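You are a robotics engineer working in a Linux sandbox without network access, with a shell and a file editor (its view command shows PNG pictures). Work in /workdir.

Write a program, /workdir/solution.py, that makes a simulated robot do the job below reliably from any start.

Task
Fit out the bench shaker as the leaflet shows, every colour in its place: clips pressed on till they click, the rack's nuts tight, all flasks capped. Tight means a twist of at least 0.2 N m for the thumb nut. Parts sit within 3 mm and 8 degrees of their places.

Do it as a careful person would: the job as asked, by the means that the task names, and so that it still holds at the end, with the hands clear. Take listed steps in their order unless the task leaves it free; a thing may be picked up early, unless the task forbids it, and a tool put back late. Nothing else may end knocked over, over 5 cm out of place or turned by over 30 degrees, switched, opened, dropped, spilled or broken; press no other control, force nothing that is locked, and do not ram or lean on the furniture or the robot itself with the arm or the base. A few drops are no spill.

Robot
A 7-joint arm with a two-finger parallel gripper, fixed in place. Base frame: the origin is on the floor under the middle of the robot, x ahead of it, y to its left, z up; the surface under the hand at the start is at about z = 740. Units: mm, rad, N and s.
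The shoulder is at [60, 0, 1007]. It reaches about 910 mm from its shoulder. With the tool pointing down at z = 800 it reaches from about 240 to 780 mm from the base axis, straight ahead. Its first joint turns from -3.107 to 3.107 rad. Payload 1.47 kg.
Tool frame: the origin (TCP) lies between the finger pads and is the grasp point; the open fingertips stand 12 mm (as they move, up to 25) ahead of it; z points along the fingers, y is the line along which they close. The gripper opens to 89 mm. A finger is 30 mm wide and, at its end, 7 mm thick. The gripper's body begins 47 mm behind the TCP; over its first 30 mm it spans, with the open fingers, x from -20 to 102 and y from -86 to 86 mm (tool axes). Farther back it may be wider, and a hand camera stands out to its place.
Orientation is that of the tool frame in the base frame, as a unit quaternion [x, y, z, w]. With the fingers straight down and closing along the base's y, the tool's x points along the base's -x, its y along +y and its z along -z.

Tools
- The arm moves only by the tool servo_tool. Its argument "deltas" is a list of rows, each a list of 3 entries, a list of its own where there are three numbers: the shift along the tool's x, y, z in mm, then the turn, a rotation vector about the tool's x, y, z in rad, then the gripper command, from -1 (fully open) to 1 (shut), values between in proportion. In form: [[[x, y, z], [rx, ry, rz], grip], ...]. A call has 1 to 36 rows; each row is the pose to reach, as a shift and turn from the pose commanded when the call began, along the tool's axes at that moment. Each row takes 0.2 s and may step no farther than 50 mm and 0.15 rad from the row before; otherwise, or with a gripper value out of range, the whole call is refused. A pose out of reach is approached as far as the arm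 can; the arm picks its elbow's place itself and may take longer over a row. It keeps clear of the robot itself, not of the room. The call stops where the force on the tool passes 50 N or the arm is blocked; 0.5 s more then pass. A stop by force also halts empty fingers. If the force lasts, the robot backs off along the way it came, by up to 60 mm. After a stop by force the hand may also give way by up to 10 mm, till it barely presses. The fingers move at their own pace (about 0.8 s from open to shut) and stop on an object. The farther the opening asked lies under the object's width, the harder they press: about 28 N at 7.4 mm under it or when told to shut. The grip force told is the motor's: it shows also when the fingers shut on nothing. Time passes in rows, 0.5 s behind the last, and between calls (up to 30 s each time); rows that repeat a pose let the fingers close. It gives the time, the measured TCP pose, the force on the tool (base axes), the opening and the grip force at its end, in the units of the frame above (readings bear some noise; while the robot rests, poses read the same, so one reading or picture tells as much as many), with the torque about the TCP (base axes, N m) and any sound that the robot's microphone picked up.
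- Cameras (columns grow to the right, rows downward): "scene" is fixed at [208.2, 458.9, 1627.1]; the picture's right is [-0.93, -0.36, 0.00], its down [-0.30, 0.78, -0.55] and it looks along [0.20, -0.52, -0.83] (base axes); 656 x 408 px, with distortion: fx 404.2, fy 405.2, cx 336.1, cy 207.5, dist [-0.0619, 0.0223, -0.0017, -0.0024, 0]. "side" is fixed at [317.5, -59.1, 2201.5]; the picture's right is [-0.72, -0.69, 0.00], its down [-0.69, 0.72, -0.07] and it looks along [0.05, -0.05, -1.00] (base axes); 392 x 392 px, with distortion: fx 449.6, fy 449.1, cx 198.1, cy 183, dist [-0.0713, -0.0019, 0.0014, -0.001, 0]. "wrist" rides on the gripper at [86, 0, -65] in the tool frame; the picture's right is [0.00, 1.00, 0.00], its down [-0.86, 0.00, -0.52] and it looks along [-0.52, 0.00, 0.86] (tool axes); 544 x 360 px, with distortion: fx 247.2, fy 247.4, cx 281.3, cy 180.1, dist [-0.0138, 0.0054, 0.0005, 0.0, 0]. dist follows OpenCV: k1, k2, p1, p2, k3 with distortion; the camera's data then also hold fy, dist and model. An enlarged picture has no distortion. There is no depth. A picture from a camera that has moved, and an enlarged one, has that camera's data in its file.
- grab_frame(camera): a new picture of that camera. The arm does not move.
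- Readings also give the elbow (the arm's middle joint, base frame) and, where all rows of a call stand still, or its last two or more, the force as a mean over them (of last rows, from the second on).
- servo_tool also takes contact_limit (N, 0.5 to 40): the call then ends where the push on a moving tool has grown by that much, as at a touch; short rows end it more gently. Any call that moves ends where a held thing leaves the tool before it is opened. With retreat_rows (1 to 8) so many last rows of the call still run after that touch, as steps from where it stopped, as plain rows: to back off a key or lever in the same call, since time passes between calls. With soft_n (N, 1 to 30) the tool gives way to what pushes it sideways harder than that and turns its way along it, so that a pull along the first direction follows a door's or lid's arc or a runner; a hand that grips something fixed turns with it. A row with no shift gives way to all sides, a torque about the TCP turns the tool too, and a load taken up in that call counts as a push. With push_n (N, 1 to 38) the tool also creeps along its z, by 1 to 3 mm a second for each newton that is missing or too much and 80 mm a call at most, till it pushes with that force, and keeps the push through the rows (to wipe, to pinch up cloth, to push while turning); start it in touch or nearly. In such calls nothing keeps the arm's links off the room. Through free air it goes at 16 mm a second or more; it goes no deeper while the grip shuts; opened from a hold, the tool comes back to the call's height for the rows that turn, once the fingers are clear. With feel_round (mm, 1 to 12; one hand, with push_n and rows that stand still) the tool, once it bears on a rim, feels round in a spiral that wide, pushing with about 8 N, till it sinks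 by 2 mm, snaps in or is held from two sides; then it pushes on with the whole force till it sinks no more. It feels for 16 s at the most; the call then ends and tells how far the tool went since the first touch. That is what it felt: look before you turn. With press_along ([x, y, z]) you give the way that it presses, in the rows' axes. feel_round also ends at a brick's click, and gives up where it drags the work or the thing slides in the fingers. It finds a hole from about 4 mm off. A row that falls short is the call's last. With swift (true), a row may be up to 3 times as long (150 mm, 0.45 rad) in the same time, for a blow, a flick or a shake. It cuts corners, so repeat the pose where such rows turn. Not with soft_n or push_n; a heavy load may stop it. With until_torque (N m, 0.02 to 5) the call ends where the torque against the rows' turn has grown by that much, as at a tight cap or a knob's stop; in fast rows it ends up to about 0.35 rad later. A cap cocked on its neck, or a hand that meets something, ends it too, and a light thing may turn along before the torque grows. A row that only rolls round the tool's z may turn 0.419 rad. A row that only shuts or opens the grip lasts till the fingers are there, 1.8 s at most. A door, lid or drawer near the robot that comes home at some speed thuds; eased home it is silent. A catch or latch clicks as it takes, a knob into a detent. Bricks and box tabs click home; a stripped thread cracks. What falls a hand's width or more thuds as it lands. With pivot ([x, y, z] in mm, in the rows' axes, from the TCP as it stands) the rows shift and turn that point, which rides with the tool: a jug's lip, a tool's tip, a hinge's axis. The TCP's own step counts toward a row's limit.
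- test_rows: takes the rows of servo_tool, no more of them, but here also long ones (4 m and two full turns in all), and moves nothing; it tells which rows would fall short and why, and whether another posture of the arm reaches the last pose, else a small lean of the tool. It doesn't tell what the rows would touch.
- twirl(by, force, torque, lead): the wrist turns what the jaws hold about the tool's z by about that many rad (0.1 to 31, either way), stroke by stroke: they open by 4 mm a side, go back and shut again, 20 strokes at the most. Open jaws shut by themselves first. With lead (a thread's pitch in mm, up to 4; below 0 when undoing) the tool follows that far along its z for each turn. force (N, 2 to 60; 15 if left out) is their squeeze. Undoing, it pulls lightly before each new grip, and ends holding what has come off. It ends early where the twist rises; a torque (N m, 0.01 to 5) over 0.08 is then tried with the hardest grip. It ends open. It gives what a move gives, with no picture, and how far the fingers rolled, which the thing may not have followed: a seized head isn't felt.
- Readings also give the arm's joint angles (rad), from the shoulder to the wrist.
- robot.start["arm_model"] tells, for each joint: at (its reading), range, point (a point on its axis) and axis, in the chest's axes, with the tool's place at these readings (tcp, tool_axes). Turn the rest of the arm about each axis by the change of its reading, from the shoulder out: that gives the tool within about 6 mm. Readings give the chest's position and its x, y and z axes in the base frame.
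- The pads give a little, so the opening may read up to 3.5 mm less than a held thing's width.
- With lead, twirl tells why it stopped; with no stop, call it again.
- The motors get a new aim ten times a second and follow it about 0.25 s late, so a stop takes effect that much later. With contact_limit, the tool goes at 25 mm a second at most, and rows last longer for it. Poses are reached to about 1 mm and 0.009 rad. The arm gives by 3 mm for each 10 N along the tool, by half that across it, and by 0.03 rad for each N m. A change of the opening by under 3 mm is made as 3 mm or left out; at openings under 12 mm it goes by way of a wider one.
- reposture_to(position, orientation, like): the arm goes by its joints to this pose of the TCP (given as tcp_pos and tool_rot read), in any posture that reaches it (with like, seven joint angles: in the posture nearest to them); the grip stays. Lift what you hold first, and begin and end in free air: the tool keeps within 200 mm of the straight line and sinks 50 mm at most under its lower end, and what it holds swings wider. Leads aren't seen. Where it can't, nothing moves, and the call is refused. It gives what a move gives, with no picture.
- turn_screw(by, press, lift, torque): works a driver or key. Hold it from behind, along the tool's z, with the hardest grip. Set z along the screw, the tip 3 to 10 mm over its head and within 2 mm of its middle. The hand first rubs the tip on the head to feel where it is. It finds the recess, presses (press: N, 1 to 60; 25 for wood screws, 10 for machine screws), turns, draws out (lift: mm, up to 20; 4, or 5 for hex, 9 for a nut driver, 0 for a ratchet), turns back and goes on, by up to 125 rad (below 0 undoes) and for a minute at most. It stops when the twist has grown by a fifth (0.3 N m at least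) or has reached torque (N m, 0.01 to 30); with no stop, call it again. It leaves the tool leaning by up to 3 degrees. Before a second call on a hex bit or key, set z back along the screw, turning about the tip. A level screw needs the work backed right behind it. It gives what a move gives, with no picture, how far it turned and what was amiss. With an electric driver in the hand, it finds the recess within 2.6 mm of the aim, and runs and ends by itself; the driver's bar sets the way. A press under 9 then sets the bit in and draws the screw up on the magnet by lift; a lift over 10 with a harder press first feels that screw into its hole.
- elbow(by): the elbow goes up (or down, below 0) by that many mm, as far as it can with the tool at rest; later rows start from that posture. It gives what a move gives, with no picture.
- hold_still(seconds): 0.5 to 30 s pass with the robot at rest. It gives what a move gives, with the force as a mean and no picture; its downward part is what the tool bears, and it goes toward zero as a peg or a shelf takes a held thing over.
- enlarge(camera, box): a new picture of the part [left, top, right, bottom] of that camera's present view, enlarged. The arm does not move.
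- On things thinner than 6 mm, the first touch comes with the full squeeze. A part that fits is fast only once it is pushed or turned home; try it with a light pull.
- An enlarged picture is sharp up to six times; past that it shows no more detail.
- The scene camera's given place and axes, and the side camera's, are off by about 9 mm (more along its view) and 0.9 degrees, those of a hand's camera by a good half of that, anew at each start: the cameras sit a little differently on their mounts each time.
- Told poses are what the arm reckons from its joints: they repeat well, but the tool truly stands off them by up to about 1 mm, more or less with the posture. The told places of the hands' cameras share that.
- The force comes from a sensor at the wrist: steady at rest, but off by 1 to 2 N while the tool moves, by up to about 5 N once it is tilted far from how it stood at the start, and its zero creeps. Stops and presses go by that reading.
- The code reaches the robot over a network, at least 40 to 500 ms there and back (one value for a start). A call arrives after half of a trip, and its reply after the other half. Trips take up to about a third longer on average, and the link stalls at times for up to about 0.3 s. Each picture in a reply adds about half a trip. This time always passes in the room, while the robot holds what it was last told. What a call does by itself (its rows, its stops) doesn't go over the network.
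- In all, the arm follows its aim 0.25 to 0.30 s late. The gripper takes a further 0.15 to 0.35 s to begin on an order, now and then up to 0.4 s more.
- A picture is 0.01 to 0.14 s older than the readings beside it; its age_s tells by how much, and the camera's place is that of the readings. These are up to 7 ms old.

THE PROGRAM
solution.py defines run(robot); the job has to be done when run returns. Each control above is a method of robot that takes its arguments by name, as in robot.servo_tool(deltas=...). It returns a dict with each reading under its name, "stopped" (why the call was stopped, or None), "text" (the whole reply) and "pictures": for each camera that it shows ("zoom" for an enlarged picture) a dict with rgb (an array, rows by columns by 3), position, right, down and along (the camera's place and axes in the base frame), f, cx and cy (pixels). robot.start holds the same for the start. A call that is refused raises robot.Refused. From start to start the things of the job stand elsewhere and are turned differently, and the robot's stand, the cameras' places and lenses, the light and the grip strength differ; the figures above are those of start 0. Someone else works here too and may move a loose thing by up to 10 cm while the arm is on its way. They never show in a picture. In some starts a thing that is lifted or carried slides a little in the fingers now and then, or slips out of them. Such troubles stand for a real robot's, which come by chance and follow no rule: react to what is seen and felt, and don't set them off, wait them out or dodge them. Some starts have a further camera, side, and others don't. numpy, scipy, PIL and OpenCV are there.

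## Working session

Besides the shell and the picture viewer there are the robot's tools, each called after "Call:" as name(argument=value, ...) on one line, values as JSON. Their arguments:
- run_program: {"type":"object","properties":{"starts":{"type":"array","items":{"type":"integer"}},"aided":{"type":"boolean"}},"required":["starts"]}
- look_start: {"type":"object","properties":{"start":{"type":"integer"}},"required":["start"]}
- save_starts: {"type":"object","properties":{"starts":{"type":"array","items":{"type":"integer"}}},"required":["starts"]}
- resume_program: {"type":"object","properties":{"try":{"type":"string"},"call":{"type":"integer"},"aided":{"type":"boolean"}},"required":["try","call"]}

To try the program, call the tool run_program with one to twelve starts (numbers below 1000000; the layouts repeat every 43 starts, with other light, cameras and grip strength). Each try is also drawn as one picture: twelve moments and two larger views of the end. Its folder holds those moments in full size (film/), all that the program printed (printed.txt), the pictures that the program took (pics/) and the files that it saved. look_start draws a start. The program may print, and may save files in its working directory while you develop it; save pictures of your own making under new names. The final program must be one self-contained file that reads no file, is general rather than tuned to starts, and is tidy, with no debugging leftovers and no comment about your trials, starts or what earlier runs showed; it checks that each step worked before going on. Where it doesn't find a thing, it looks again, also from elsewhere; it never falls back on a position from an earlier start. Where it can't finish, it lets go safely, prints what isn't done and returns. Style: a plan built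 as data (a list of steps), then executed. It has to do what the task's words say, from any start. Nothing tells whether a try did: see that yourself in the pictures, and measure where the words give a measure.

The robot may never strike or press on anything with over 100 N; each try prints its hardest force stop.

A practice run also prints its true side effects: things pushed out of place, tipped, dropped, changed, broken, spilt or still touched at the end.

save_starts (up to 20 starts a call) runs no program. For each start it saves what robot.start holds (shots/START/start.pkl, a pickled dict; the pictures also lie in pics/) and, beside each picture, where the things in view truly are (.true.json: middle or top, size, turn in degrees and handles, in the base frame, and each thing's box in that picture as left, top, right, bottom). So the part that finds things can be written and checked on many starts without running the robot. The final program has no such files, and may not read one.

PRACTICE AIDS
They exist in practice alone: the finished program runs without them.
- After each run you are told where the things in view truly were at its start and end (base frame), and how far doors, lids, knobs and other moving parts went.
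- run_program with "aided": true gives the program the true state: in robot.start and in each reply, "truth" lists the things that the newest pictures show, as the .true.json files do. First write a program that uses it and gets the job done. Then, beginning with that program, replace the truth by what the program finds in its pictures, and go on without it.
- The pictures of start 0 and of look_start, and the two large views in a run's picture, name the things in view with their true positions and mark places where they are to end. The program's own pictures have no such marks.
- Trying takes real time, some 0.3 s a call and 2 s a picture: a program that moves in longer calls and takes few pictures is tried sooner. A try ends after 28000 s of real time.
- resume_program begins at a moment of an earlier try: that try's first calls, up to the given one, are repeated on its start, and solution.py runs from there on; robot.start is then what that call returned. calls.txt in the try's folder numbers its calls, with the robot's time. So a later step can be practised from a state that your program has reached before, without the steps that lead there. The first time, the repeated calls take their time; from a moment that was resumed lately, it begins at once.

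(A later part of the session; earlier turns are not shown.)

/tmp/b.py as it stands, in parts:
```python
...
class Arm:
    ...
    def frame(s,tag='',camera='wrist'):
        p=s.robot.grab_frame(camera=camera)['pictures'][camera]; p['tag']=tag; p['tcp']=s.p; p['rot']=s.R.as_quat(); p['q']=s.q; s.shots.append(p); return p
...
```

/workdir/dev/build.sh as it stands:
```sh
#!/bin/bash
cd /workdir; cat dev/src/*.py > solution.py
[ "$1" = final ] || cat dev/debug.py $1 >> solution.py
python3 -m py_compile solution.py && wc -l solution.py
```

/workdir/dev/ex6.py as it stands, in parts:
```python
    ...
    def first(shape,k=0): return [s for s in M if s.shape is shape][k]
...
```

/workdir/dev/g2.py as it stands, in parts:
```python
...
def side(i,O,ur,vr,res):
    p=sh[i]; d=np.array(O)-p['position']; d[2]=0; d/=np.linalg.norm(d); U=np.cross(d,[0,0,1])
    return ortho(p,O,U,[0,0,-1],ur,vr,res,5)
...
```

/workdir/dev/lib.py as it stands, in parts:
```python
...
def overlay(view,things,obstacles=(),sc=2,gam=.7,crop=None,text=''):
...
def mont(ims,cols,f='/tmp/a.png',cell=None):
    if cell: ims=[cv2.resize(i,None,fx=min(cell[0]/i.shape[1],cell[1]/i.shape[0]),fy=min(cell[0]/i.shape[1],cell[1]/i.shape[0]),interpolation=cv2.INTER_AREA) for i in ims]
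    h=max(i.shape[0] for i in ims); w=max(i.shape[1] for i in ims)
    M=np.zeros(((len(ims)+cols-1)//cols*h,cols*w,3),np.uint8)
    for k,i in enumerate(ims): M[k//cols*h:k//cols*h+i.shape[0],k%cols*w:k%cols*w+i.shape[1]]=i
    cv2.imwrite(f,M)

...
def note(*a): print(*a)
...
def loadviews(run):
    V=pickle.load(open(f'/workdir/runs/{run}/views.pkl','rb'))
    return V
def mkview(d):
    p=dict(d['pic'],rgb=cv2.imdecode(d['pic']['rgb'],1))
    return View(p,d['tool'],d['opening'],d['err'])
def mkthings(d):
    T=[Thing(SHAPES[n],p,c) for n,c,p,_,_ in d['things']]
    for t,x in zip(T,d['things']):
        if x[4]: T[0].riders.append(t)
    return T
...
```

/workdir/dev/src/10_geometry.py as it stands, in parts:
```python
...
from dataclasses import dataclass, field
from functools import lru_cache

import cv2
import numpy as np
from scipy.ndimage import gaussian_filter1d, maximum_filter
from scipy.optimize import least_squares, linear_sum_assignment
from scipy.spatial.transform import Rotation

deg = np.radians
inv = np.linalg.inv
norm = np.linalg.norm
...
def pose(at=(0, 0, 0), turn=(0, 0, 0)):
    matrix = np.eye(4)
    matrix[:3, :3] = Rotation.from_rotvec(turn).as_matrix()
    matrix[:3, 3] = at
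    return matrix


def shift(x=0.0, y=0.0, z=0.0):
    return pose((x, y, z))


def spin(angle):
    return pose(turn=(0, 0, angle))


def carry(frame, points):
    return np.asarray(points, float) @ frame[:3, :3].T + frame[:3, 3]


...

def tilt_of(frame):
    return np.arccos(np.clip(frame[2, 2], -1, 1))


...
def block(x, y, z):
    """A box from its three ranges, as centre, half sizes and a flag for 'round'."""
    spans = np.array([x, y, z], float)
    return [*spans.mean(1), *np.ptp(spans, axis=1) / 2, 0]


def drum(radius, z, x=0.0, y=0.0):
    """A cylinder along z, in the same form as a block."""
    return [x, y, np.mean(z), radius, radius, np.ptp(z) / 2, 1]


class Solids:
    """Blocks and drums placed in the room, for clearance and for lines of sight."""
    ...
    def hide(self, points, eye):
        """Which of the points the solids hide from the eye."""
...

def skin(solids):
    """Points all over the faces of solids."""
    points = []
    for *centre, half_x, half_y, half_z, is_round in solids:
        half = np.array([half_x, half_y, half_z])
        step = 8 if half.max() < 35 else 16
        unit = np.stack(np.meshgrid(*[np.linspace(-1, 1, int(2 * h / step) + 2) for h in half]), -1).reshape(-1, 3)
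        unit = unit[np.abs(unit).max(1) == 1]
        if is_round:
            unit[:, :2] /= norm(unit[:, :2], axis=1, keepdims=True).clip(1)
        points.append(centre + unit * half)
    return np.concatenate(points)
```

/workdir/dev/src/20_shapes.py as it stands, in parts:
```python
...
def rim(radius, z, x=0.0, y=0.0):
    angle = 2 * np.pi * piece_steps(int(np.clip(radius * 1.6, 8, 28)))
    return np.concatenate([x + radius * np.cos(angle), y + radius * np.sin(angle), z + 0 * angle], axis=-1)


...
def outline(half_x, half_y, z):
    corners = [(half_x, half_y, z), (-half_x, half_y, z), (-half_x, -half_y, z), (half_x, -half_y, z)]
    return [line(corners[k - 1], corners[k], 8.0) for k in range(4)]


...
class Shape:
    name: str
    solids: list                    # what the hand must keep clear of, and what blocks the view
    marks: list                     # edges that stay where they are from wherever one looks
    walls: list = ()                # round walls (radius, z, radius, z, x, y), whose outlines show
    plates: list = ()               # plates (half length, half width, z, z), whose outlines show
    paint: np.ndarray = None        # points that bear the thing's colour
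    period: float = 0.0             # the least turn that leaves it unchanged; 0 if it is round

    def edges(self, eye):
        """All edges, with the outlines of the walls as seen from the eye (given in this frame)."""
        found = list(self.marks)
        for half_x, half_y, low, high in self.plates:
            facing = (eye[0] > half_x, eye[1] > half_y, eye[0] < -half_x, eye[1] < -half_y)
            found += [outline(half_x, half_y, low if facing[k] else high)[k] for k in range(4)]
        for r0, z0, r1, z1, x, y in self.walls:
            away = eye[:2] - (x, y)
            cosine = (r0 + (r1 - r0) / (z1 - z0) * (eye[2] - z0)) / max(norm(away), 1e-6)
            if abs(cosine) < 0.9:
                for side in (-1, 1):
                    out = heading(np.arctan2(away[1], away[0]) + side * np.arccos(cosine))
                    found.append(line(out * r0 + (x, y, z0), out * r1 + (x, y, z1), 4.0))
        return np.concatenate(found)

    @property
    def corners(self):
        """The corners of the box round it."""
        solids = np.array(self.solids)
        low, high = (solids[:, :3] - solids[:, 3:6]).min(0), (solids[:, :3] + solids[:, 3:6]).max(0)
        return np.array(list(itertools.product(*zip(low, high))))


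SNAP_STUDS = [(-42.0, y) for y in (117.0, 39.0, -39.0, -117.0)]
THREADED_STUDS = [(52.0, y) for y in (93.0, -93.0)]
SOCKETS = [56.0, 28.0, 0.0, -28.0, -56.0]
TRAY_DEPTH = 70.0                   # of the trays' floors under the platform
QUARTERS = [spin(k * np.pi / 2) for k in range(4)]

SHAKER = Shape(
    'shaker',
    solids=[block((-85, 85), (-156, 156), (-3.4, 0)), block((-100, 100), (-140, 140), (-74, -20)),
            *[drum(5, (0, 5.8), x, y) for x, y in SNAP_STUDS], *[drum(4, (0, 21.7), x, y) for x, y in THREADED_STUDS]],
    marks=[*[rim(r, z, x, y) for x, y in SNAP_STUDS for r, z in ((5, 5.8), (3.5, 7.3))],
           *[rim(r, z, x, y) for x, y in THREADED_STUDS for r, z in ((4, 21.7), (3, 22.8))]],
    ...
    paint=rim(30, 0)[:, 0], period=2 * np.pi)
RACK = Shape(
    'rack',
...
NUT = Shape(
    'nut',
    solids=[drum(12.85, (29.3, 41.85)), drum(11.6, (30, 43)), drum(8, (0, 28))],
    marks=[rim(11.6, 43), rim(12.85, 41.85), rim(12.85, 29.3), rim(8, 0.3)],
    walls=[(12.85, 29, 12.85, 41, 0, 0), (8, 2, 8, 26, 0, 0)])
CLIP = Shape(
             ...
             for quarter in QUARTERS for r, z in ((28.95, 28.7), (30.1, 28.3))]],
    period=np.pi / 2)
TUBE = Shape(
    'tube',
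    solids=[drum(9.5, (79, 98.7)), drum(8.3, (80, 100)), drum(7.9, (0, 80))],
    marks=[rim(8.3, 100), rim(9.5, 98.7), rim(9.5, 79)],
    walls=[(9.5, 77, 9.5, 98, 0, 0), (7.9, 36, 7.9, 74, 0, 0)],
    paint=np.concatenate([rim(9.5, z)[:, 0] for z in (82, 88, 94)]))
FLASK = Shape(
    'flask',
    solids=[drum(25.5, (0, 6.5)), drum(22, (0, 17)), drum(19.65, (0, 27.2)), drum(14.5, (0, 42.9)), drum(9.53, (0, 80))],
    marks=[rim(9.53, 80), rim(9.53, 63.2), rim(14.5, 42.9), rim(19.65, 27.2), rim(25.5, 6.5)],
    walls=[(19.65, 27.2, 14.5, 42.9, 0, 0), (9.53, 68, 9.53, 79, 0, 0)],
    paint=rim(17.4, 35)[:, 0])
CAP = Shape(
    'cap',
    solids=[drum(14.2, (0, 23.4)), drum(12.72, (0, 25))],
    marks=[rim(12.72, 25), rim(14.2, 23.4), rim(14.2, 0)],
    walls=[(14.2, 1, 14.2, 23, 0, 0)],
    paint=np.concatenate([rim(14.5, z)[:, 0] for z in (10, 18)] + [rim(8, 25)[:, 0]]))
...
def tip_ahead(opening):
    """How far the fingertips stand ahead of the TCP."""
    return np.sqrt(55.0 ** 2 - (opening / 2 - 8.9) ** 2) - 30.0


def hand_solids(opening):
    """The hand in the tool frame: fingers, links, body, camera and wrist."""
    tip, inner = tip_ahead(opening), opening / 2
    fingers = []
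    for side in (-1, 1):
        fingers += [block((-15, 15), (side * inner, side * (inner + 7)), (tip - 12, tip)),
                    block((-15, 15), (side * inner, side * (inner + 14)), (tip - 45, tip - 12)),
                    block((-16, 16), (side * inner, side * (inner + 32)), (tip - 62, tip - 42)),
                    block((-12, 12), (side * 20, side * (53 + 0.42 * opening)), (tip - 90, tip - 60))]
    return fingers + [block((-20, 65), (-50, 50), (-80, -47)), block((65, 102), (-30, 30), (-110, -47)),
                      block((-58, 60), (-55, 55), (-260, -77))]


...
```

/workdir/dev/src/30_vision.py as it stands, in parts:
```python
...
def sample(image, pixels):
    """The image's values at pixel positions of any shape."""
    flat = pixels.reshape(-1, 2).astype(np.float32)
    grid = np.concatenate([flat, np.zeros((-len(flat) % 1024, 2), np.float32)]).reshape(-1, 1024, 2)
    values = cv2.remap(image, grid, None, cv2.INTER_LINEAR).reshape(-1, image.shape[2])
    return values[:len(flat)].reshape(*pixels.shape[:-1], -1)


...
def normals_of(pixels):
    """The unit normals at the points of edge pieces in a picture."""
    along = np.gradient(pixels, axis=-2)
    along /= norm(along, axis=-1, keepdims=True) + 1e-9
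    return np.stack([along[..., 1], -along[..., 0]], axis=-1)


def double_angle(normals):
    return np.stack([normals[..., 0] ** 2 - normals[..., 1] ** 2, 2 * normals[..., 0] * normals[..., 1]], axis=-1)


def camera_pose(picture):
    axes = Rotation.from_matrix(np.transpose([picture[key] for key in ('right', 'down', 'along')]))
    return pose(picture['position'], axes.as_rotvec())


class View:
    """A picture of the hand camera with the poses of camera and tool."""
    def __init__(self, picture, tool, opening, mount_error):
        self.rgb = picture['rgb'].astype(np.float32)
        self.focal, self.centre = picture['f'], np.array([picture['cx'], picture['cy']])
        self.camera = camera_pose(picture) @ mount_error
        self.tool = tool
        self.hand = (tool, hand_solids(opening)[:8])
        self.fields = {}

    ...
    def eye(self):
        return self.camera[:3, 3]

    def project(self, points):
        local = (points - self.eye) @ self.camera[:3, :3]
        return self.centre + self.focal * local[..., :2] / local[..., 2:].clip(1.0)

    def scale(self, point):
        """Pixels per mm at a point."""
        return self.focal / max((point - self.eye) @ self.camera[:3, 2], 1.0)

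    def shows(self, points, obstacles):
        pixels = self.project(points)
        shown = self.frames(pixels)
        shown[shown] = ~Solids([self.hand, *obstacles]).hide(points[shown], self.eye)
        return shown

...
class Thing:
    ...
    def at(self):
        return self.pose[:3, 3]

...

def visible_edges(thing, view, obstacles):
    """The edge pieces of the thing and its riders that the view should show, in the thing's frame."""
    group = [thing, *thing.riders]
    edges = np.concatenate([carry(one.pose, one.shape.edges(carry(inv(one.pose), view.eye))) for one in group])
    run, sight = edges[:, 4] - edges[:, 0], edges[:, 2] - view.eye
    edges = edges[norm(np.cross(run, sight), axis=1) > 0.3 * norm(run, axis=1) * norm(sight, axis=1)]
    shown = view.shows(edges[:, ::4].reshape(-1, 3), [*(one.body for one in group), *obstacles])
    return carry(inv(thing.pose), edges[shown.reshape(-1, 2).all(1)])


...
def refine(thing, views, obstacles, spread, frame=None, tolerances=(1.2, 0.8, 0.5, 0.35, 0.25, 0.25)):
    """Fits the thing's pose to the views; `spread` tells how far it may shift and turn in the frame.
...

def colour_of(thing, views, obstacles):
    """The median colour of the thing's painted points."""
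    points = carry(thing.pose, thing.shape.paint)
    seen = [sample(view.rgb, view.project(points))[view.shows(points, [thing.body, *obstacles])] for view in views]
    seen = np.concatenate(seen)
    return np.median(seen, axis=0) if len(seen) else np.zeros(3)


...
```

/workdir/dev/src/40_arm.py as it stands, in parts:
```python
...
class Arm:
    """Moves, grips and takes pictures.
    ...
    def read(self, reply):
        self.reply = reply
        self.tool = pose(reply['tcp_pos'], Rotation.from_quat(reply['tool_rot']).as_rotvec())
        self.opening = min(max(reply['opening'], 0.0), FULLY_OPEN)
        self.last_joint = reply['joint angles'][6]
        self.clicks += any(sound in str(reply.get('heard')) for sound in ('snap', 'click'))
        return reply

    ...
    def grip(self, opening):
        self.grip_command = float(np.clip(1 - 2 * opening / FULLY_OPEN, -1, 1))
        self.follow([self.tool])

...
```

View /tmp/a.png

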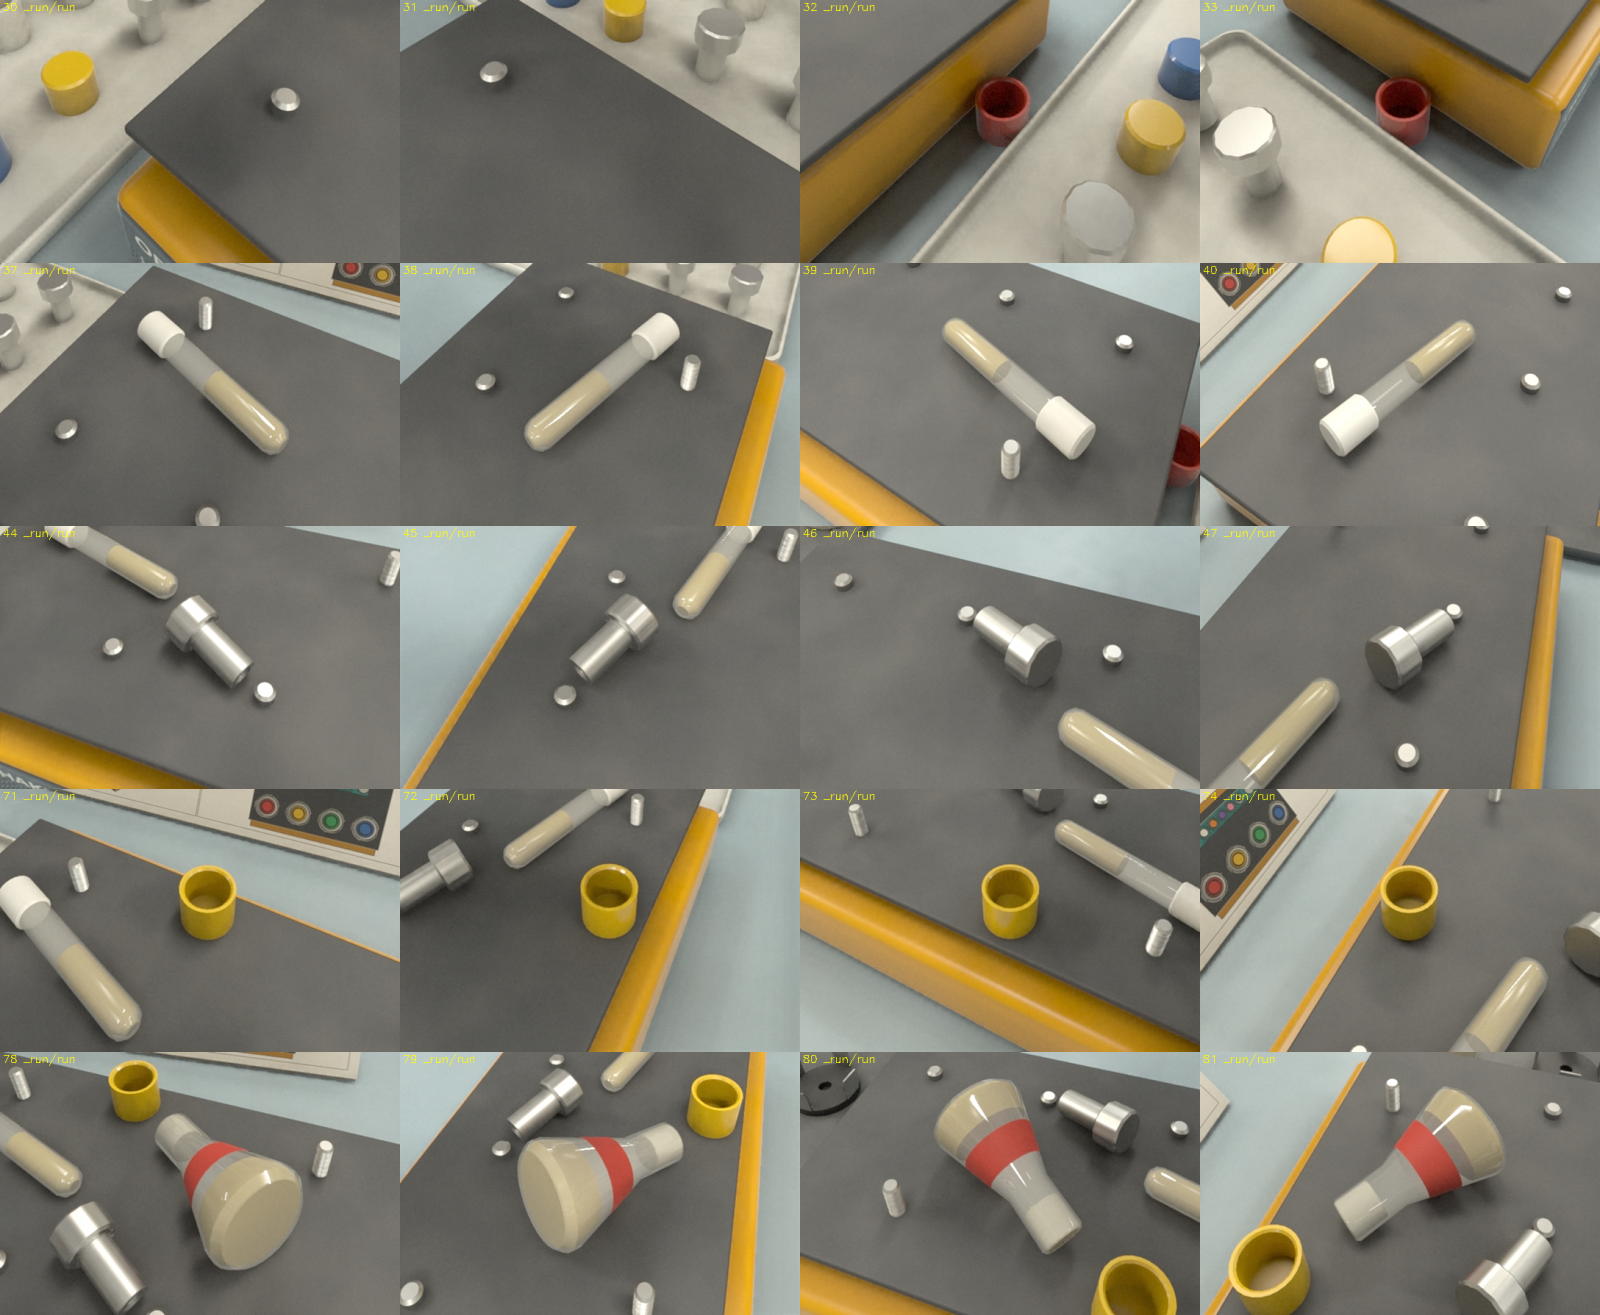

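```bash
cd /workdir; cat > dev/ex7.py <<'E'
def _run(robot):
    a=Arm(robot); cam=robot.start['pictures']['scene']; C=camera_pose(cam); out=[]
    for name,op,R in (('xz',20,np.array([-C[:3,0],C[:3,2],C[:3,1]])),('xz2',20,np.array([C[:3,0],-C[:3,2],C[:3,1]])),('yz',20,np.array([C[:3,2],C[:3,0],C[:3,1]])),('yz2',60,np.array([C[:3,2],C[:3,0],C[:3,1]])),('yz3',42,np.array([-C[:3,2],-C[:3,0],C[:3,1]]))):
        R=R.T; at=carry(C,(0,90,640))
        try:
            a.read(robot.reposture_to(position=at.tolist(),orientation=Rotation.from_matrix(R).as_quat().tolist()))
            a.grip(op)
            p=robot.enlarge(camera='scene',box=[336-170,207-130,336+170,207+90])['pictures']['zoom']
            out.append((name,p,a.tool,a.opening)); note(name,a.reply['joint angles'])
        except robot.Refused as e: note(name,'refused',e)
    pickle.dump(out,open('hand.pkl','wb'))
    r=robot.test_rows(deltas=[[[0,0,-100],[0,0,0],-1],[[0,0,-1500],[0,0,0],-1]]); note(r)
    r=robot.test_rows(deltas=[[[0,0,-50],[0,0,0],-1],[[0,0,-60],[0,0,1],-1]]); note(r)
E
dev/build.sh dev/ex7.py
```

```text
1313 solution.py
```

Call:
run_program(starts=[0])

```text
start 0: the program ran to its end; ended at 24 s after 17 calls; force stops 0; side effects: none; picture: runs/015_start0/film.png
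truly, at the start (base frame, mm): shaker tube rack middle [500.0, 287.0, 760.0], turned 0.0 degrees; white culture tube middle [556.0, 215.0, 794.0], turned -90.0 degrees; orange culture tube middle [388.0, 215.0, 794.0], turned -90.0 degrees; purple culture tube middle [612.0, 215.0, 794.0], turned -90.0 degrees; pink culture tube middle [500.0, 215.0, 794.0], turned -90.0 degrees; black culture tube middle [444.0, 215.0, 794.0], turned -90.0 degrees; red taped flask middle [592.0, -499.0, 784.0], turned -90.0 degrees; red slip cap middle [384.0, 143.0, 756.0], turned -90.0 degrees; yellow taped flask middle [383.0, -342.0, 784.0], turned -90.0 degrees; yellow slip cap middle [498.0, 143.0, 756.0], turned -90.0 degrees; green taped flask middle [593.0, -343.0, 784.0], turned -90.0 degrees; green slip cap middle [488.0, -421.0, 756.0], turned -90.0 degrees; blue taped flask middle [382.0, -498.0, 784.0], turned -90.0 degrees; blue slip cap middle [441.0, 143.0, 756.0], turned -90.0 degrees; thumb nut middle [562.0, 143.0, 765.0], turned -90.0 degrees; thumb nut middle [618.0, 143.0, 765.0], turned -90.0 degrees
truly, at the end (base frame, mm): shaker tube rack middle [500.0, 287.0, 760.0], turned 0.0 degrees; white culture tube middle [556.0, 215.0, 794.0], turned -90.0 degrees; orange culture tube middle [388.0, 215.0, 794.0], turned -90.0 degrees; purple culture tube middle [612.0, 215.0, 794.0], turned -90.0 degrees; pink culture tube middle [500.0, 215.0, 794.0], turned -90.0 degrees; black culture tube middle [444.0, 215.0, 794.0], turned -90.0 degrees; red taped flask middle [592.0, -499.0, 784.0], turned -90.0 degrees; red slip cap middle [384.0, 143.0, 756.0], turned -90.0 degrees; yellow taped flask middle [383.0, -342.0, 784.0], turned -90.0 degrees; yellow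 slip cap middle [498.0, 143.0, 756.0], turned -90.0 degrees; green taped flask middle [593.0, -343.0, 784.0], turned -90.0 degrees; green slip cap middle [488.0, -421.0, 756.0], turned -90.0 degrees; blue taped flask middle [382.0, -498.0, 784.0], turned -90.0 degrees; blue slip cap middle [441.0, 143.0, 756.0], turned -90.0 degrees; thumb nut middle [562.0, 143.0, 765.0], turned -90.0 degrees; thumb nut middle [618.0, 143.0, 765.0], turned -90.0 degrees
```

```bash
cd /workdir; cut -c1-900 runs/015_start0/log.txt | grep -v "   reposture"; cat > /tmp/t4.py <<'E'
exec(open('/workdir/dev/lib.py').read())
ims=[]
for name,p,tool,op in pickle.load(open('/workdir/runs/015_start0/hand.pkl','rb')):
    v=View(p,tool,op,np.eye(4))
    s=np.arange(-150,150,.5); z=np.arange(-260,50,.5); A,Z=np.meshgrid(s,z)
    P=np.stack([A,0*A,Z],-1) if name[0]=='x' else np.stack([0*A,A,Z],-1)
    im=cv2.remap(v.rgb,v.project(carry(tool,P)).astype(np.float32),None,cv2.INTER_CUBIC)[:,:,::-1].clip(0,255); im=(255*(im/255)**.6).astype(np.uint8).copy()
    k=0 if name[0]=='x' else 1
    for b in hand_solids(op):
        cv2.rectangle(im,(int((b[k]-b[3+k]+150)*2),int((b[2]-b[5]+260)*2)),(int((b[k]+b[3+k]+150)*2),int((b[2]+b[5]+260)*2)),(0,0,255),1)
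    cv2.putText(im,f'{name} {op}',(5,15),0,.5,(0,255,255)); ims.append(im)
mont(ims,3)
E
python3 /tmp/t4.py
```

```text
[6 #3 v-1] xz [1.162, -0.878, -0.897, 2.564, 0.368, 1.145, -0.059]
[11 #6 v-1] xz2 [-0.607, -0.545, 0.501, 2.461, 1.033, 1.833, 2.443]
[15 #9 v-1] yz [0.504, -0.525, -0.4, 2.512, 0.77, 1.429, 1.136]
[18 #12 v-1] yz2 [0.504, -0.525, -0.4, 2.512, 0.77, 1.429, 1.136]
[23 #15 v-1] yz3 [1.506, -1.37, -1.093, 2.574, -0.206, 1.1, -1.126]
[23 #16 v-1]     test_rows {}   None F None op None []
[23 #16 v-1] {'stopped': None, 'text': 'would fall short: row 2 (row 2: the arm is stretched; short by 1084.0 mm and 0.0 rad; no clear posture reaches the last pose from here)', 'would fall short': 'row 2 (row 2: the arm is stretched; short by 1084.0 mm and 0.0 rad; no clear posture reaches the last pose from here)', 'pictures': {}}
[23 #17 v-1]     test_rows {}   None F None op None []
[23 #17 v-1] {'stopped': None, 'text': 'every row is in reach', 'every row is in reach': '', 'pictures': {}}
[23 #17 v-1] end; cpu 0 views 0
```

View /tmp/a.png

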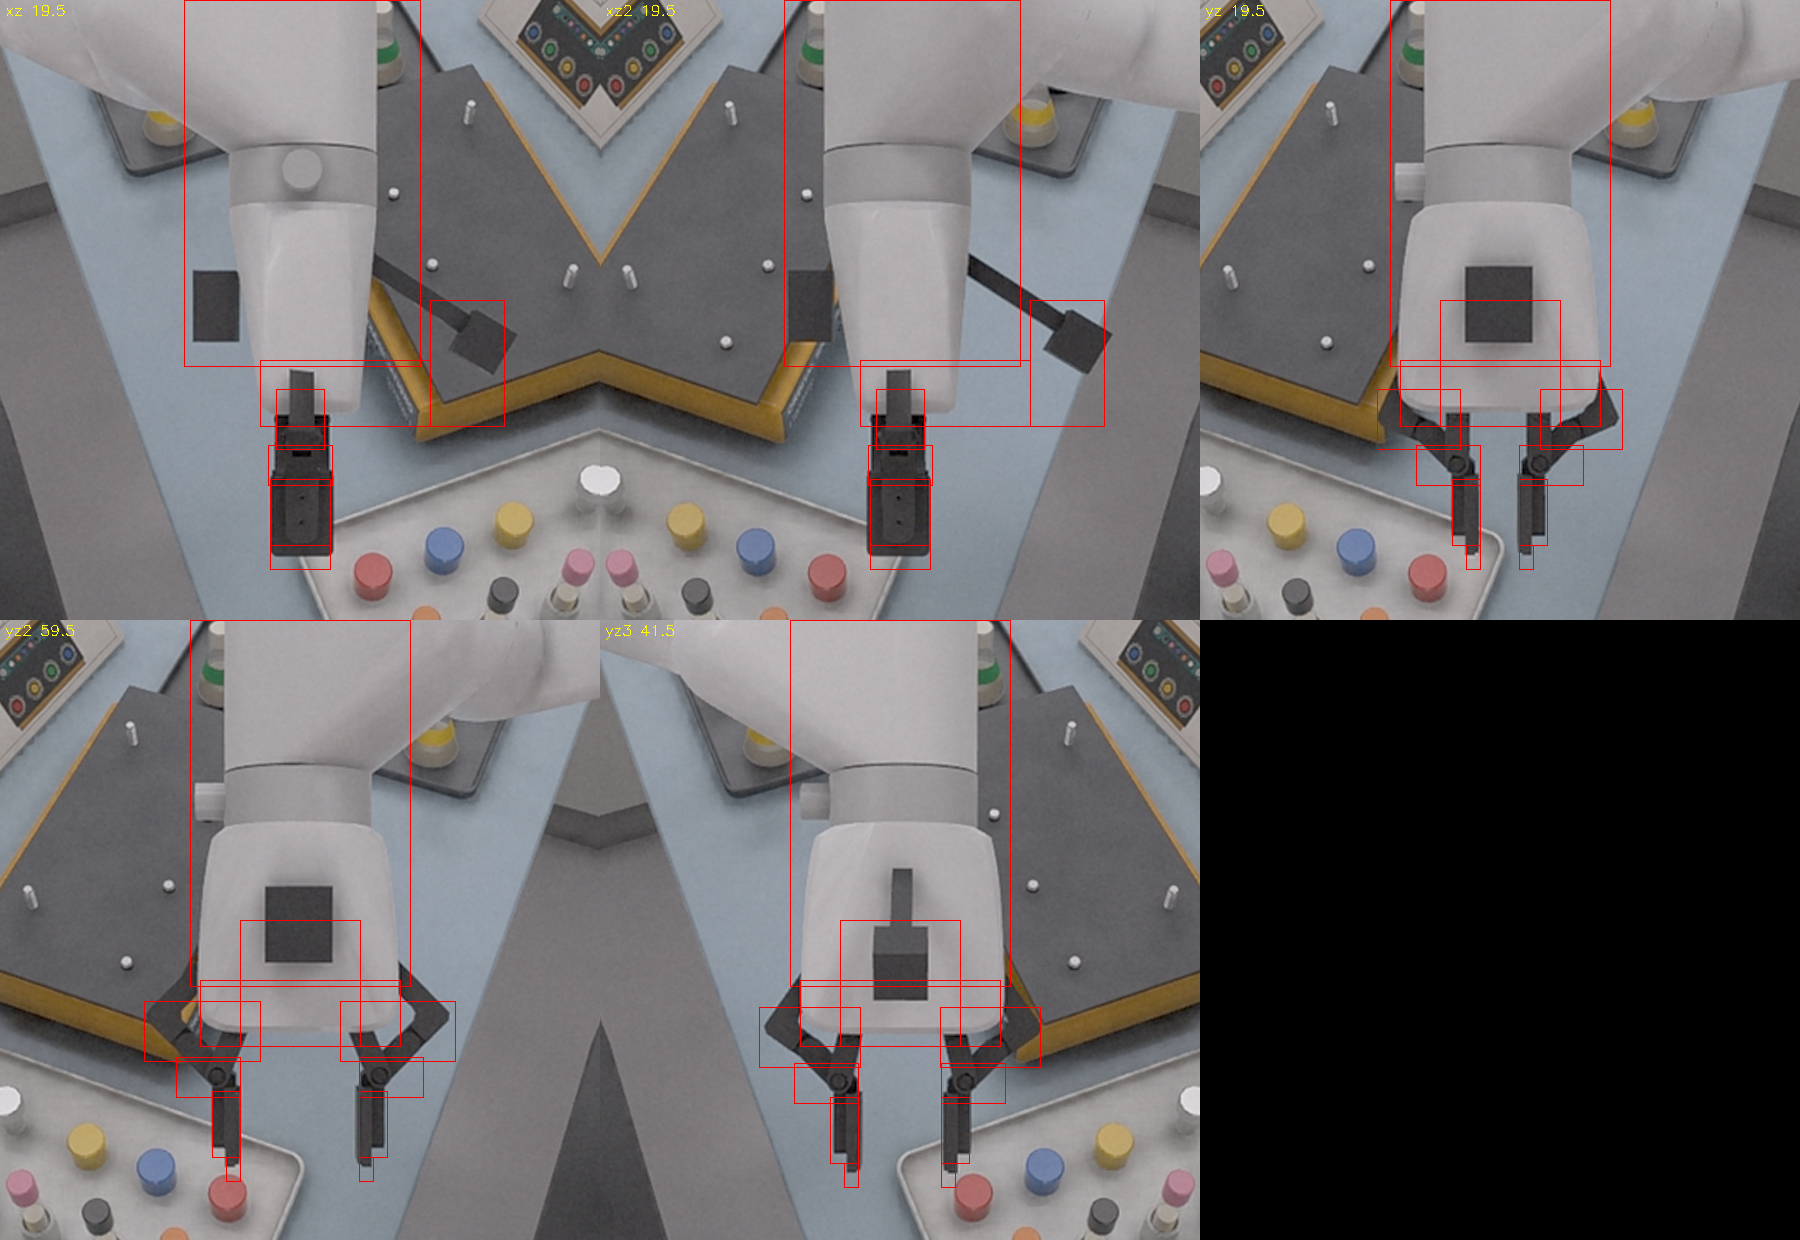

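```bash
cd /workdir; cp -r dev/src dev/src_v1; python3 - <<'E'
import re
p='dev/src/10_geometry.py'; s=open(p).read()
s=s.replace("from functools import lru_cache\n","from functools import cached_property, lru_cache\n")
s=s.replace("from scipy.ndimage import gaussian_filter1d, maximum_filter\n","from scipy.ndimage import gaussian_filter1d, maximum_filter\n")
s=s.replace("from scipy.optimize import least_squares, linear_sum_assignment\n","from scipy.optimize import least_squares\nfrom scipy.sparse import coo_matrix\nfrom scipy.sparse.csgraph import dijkstra\n")
s=s.replace('''def carry(frame, points):''','''def tip(angle):
    return pose(turn=(0, angle, 0))


def carry(frame, points):''')
s=s.replace('''def tilt_of(frame):
    return np.arccos(np.clip(frame[2, 2], -1, 1))
''','''def tilt_between(frame, other):
    return np.arccos(np.clip(frame[:3, 2] @ other[:3, 2], -1, 1))
''')
i=s.index('def skin(solids):')
s=s[:i]+'''def skin(solids, step=8.0):
    """Points all over the faces of solids."""
    points = []
    for *centre, half_x, half_y, half_z, is_round in solids:
        half = np.array([half_x, half_y, half_z])
        for axis in range(3):
            lines = [np.linspace(-1, 1, 2 + (k != axis) * int(2 * half[k] / step)) for k in range(3)]
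            unit = np.stack(np.meshgrid(*lines), -1).reshape(-1, 3)
            if is_round:
                unit[:, :2] /= norm(unit[:, :2], axis=1, keepdims=True).clip(1)
            points.append(centre + unit * half)
    return np.unique(np.concatenate(points), axis=0)


class Relief:
    """The height of the topmost surface all over the bench, in square cells."""

    CELL = 2.0

    def __init__(self, points, centre, floor):
        self.corner = centre[:2] - 450 * self.CELL
        heights = np.full((900, 900), floor, np.float32)
        np.maximum.at(heights, self.cells(points), points[:, 2].astype(np.float32))
        self.heights = cv2.morphologyEx(heights, cv2.MORPH_CLOSE, np.ones((3, 3)))

    def cells(self, points):
        index = ((points[..., :2] - self.corner) / self.CELL).round().astype(int).clip(0, 899)
        return index[..., 0], index[..., 1]

    def disc(self, radius):
        return cv2.getStructuringElement(cv2.MORPH_ELLIPSE, (2 * round(radius / self.CELL) + 1,) * 2)

    def highest(self, radius):
        """For each cell, the highest surface within the radius."""
        return cv2.dilate(self.heights, self.disc(radius))

    def lowest(self, radius):
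        return cv2.erode(self.heights, self.disc(radius))


'''
open(p,'w').write(s)

p='dev/src/20_shapes.py'; s=open(p).read()
s=s.replace('''    period: float = 0.0             # the least turn that leaves it unchanged; 0 if it is round
''','''    period: float = 0.0             # the least turn that leaves it unchanged; 0 if it is round
    lying: float = 90.0             # its tilt on its side, in degrees
    bore: tuple = None              # radius and depth of a hollow in its foot
''')
s=s.replace('''        return np.concatenate(found)

    @property
    def corners(self):''','''        if self.bore and eye[2] < 0:
            radius, depth = self.bore
            bottom = eye + (rim(radius, depth) - eye) * eye[2] / (eye[2] - depth)
            found.append(bottom[norm(bottom[..., :2], axis=-1).max(1) < radius])
        return np.concatenate(found)

    @cached_property
    def corners(self):''')
s=s.replace('''        return np.array(list(itertools.product(*zip(low, high))))
''','''        return np.array(list(itertools.product(*zip(low, high))))

    @cached_property
    def middle(self):
        return self.corners.mean(0)

    @cached_property
    def skin(self):
        return skin(self.solids)

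    @cached_property
    def fine_skin(self):
        return skin(self.solids, Relief.CELL)
''')
s=s.replace("TRAY_DEPTH = 70.0                   # of the trays' floors under the platform\n",
"TRAY_DEPTH = 69.5                   # of the trays' floors under the platform\nBENCH_DEPTH = 73.5\n")
s=s.replace("block((-100, 100), (-140, 140), (-74, -20))","block((-100, 100), (-140, 140), (-BENCH_DEPTH, -20))")
s=s.replace('''RACK = Shape(''','''BENCH = Shape('bench', solids=[block((-900, 900), (-900, 900), (-200, 0))], marks=[])
TRAY = Shape(
    'tray',
    solids=[block((-160, 160), (-125, 125), (-4, 0)),
            *[block((side * 155, side * 160), (-125, 125), (0, 10)) for side in (-1, 1)],
            *[block((-160, 160), (side * 120, side * 125), (0, 10)) for side in (-1, 1)]],
    marks=[side[2:-2] for side in outline(159.8, 124.8, 9.8)], period=np.pi)
CUP = Shape('cup', solids=[drum(13, (0, 33))], marks=[])
PEG = Shape('peg', solids=[drum(4, (0, 20))], marks=[])
RACK = Shape(''')
s=s.replace("walls=[(12.85, 29, 12.85, 41, 0, 0), (8, 2, 8, 26, 0, 0)])","walls=[(12.85, 29, 12.85, 41, 0, 0), (8, 2, 8, 26, 0, 0)], lying=80.5)")
s=s.replace("    period=np.pi / 2)\nTUBE","    period=np.pi / 2, lying=93.0)\nTUBE")
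s=s.replace("for z in (82, 88, 94)]))","for z in (82, 88, 94)]), lying=89.0)")
s=s.replace("    paint=rim(17.4, 35)[:, 0])","    paint=rim(17.4, 35)[:, 0], lying=102.0)")
s=s.replace("marks=[rim(12.72, 25), rim(14.2, 23.4), rim(14.2, 0)],","marks=[rim(12.72, 25), rim(14.2, 23.4), rim(14.2, 0), rim(11.7, 0)], bore=(11.7, 22.0),")
i=s.index('def hand_solids(opening):')
s=s[:i]+'''def finger_solids(opening):
    """The fingers and their links in the tool frame, the two fingertips first."""
    end, inner = tip_ahead(opening), opening / 2
    links = [((-15, 15), (inner, inner + 7), (end - 12, end)),
             ((-15, 15), (inner, inner + 14), (end - 45, end - 12)),
             ((-16, 16), (inner, inner + 30), (end - 62, end - 44)),
             ((-12, 12), (20, 53 + 0.42 * opening), (end - 90, end - 60))]
    return [block(x, side * np.array(y), z) for x, y, z in links for side in (-1, 1)]


HAND_BODY = [block((-20, 33), (-50, 50), (-90, -47)), block((-38, 38), (-53, 53), (-260, -90)),
             block((-55, -30), (-18, 18), (-119, -81)), block((35, 80), (-6, 6), (-128, -85)),
             block((73, 101), (-15, 15), (-90, -64)), block((80, 108), (-15, 15), (-99, -75))]


@lru_cache(maxsize=None)
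def hand_skin(opening):
    """Points on the fingertips, and on the rest of the hand."""
    fingers = finger_solids(opening)
    return skin(fingers[:2], 5.0), np.vstack([skin(fingers[2:], 10.0), skin(HAND_BODY, 15.0)])


'''
open(p,'w').write(s)

p='dev/src/30_vision.py'; s=open(p).read()
s=s.replace("hand_solids(opening)[:8]","finger_solids(opening)")
s=s.replace('''    @property
    def body(self):''','''    @property
    def middle(self):
        return carry(self.pose, self.shape.middle)

    @property
    def body(self):''')
s=s.replace('''def colour_of(thing''','''def resting_places(shape, relief, centre, extent):
    """Yields each attitude in which a shape can lie near `centre`, with the places of its middle where it can."""
    points = skin(shape.solids, 4.0) - shape.middle
    radius = norm(points, axis=1).max()
    step = np.clip(np.degrees(3.5 / radius), 5, 12)
    tilts = np.arange(shape.lying % (1.5 * step), 175, 1.5 * step)
    tilts = deg([0, *tilts[tilts > 5], 180])
    spins = np.arange(0, shape.period, shape.period / (4 if radius < 50 else 2)) if shape.period else [0.0]
    inner, border = round(extent / relief.CELL), int(radius / relief.CELL) + 1
    steps = np.arange(-inner - border, inner + border + 1) * relief.CELL
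    plan = np.stack(np.meshgrid(steps, steps, indexing='ij'), axis=-1) + centre[:2]
    ground, size = relief.heights[relief.cells(plan)], 2 * inner + 1
    plan = plan[border:-border, border:-border]

    def height(attitude):
        turned = carry(attitude, points)
        turned = turned[np.argsort(turned[:, 2])]
        flat = turned[:, :2] * (1 - 3 / norm(turned[:, :2], axis=1, keepdims=True).clip(3))
        cells = (flat / relief.CELL).round().astype(int) + border
        lowest = np.unique((cells // 2) @ (1000, 1), return_index=True)[1]
        found = np.zeros((size, size), np.float32)
        for (row, column), depth in zip(cells[lowest], turned[lowest, 2].tolist()):
            np.maximum(found, ground[row:row + size, column:column + size] - depth, out=found)
        return found

    for own_turn, azimuth in itertools.product(spins, deg(np.arange(0, 359, step))):
        attitudes = [spin(azimuth) @ tip(tilt) @ spin(own_turn) for tilt in tilts]
        heights = np.array([height(attitude) for attitude in attitudes])
        for k, attitude in enumerate(attitudes):
            repeated = k in (0, len(tilts) - 1) and (own_turn > 0 or azimuth > shape.period)
            stable = heights[k] <= heights[max(k - 1, 0):k + 2].min(0)
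            if stable.any() and not repeated:
                yield attitude, np.column_stack([plan[stable], heights[k][stable]])


def search_fallen(shape, views, centre, rests, count):
    """The likeliest poses of a shape among its resting places."""
    found = []
    for attitude, places in rests:
        model = Thing(shape, pose(centre) @ attitude @ pose(-shape.middle))
        edges = [carry(model.pose, visible_edges(model, view, [], anywhere=True)) - centre for view in views]
        pieces = sum(map(len, edges))
        for stride, kept in ((pieces // 40 + 1, 300), (1, 12)):
            votes = np.zeros(len(places))
            for view, seen in zip(views, edges):
                wanted = double_angle(normals_of(view.project(seen[::stride] + centre)))[:, 2]
                field = view.field(max(round(view.scale(centre), 1), 1.2))[0]
                votes += (sample(field, view.project(seen[::stride, 2] + places[:, None])) * wanted).sum((1, 2))
            order = np.argsort(-votes)[:kept]
            places, votes = places[order], votes[order]
        found += [(vote / (pieces + 20), place, attitude) for vote, place in zip(votes, places)]
    chosen = []
    for _, place, attitude in sorted(found, key=lambda one: -one[0]):
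        if all(norm(place - other) > 8 or tilt_between(attitude, its) > deg(25) for other, its in chosen):
            chosen.append((place, attitude))
            if len(chosen) == count:
                break
    return [pose(place) @ attitude @ pose(-shape.middle) for place, attitude in chosen]


def colour_of(thing''')
s=s.replace('''def visible_edges(thing, view, obstacles):
    """The edge pieces of the thing and its riders that the view should show, in the thing's frame."""''','''def visible_edges(thing, view, obstacles, anywhere=False):
    """The edge pieces of the thing and its riders that the view should show, in the thing's frame.

    With `anywhere`, only what the thing hides of itself is left out.
    """''')
s=s.replace('''    shown = view.shows(edges[:, ::4].reshape(-1, 3), [*(one.body for one in group), *obstacles])
''','''    ends, bodies = edges[:, ::4].reshape(-1, 3), [*(one.body for one in group), *obstacles]
    shown = ~Solids(bodies).hide(ends, view.eye) if anywhere else view.shows(ends, bodies)
''')
open(p,'w').write(s)
E
cat > /tmp/t5.py <<'E'
exec(open('/workdir/dev/lib.py').read())
V=loadviews('014_start10'); T=mkthings(V[29]); sh=T[0]
T+=[Thing(TRAY,sh.pose@shift(-59.7,-316.2,-69.5)),Thing(TRAY,sh.pose@pose((-67.4,305,-69.5),(0,0,deg(1.4))))]
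obs=[t.body for t in T]
pts=np.concatenate([carry(t.pose,t.shape.fine_skin) for t in T]); floor=sh.at[2]-BENCH_DEPTH
ims=[]
for shape,i,c in ((CAP,30,(480,-34,752)),(TUBE,37,(524,-129,823)),(NUT,44,(481,-209,825)),(CAP,71,(576,-180,826)),(FLASK,78,(533,-242,833))):
    c=np.array(c,float); views=[mkview(d) for d in V[i:i+4]]; t0=time.time()
    rel=Relief(pts if c[2]>800 else pts[pts[:,2]<floor+60],sh.at,floor)
    rests=list(resting_places(shape,rel,c+(7,-5,0),float(sys.argv[1]))); t1=time.time()
    P=search_fallen(shape,views,c,rests,8); t2=time.time(); out=[]
    for p in P:
        t=Thing(shape,p); n=refine(t,views,obs,[3,3,3,.15,.15,1e-3],t.pose@pose(shape.middle),tolerances=(2,1.2,.8,.5,.35,.25)); out.append((t.quality,n,t))
    print(shape.name,len(rests),sum(len(r[1]) for r in rests),'t',round(t1-t0,1),round(t2-t1,1),round(time.time()-t2,1))
    for q,n,t in out: print('   ',round(q,2),n,(t.middle-c).round(1),round(np.degrees(tilt_between(t.pose,np.eye(4)))))
    t=max(out,key=lambda o:o[0])[2]
    ims+=[overlay(v,[t],obs,sc=2,crop=30) for v in views]
mont(ims,4,cell=(380,300))
E
python3 /tmp/t5.py 60
```

```text
cap 376 172269 t 0.2 2.9 0.3
    0.69 114 [-0.7 -0.4  1.6] 0
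    0.39 103 [-22.9   2.5   4.1] 69
    0.31 119 [-27.9 -15.2  45.3] 120
    0.66 120 [-0.8 -0.4  0.5] 179
    0.37 126 [-49.3   2.    2.7] 70
    0.38 88 [26.6  5.2  7. ] 68
    0.37 112 [-34.7   2.3   3.3] 69
    0.28 127 [-17.8 -15.4  45.6] 120
tube 1652 332335 t 0.8 6.5 0.4
    0.85 203 [-0.1 -0.2 -0.4] 88
    0.41 212 [ -6.5 -20.5  -1.2] 89
    0.47 207 [-5.9  2.  -2.7] 85
    0.45 203 [ 0.7  2.  -0.4] 92
    0.36 209 [ 8.9 -2.2 -2.1] 86
    0.34 201 [ -5.3 -16.6  -1.1] 90
    0.37 203 [-2.2 -6.5 -0.6] 92
    0.27 209 [-13.    7.2   0.1] 90
nut 618 187656 t 0.3 3.5 0.5
    0.67 254 [-0.9  0.1  0.5] 80
    0.22 254 [-23.3  -0.8   0.2] 82
    0.22 246 [12.7 34.9  0.4] 80
    0.22 246 [12.8 47.6 -1.8] 80
    0.27 233 [49.2 39.7 -1.6] 81
    0.2 255 [ 11.3 -16.9   0.6] 82
    0.16 241 [ 2.4  0.8 -0.6] 80
    0.17 248 [-5.2 21.2 -0.6] 80
cap 334 148285 t 0.2 2.5 0.5
    0.89 250 [-0.7  0.5  1.1] 1
    0.89 260 [-0.7  0.2  0.4] 180
    0.57 206 [-0.7  0.8  1.7] 91
    0.56 207 [-0.8  0.4  0.8] 87
    0.55 227 [-0.2  0.7  1.8] 89
    0.56 206 [-1.2 -0.2  2. ] 90
    0.43 235 [-0.8  0.8  1.2] 92
    0.35 241 [-0.8  0.9  1.6] 90Traceback (most recent call last):
  File "/tmp/t5.py", line 11, in <module>
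    P=search_fallen(shape,views,c,rests,8); t2=time.time(); out=[]
  File "<string>", line 664, in search_fallen
  File "<string>", line 353, in sample
cv2.error: OpenCV(4.12.0) /io/opencv/modules/imgproc/src/imgwarp.cpp:1703: error: (-215:Assertion failed) !_map1.empty() in function 'remap'
```

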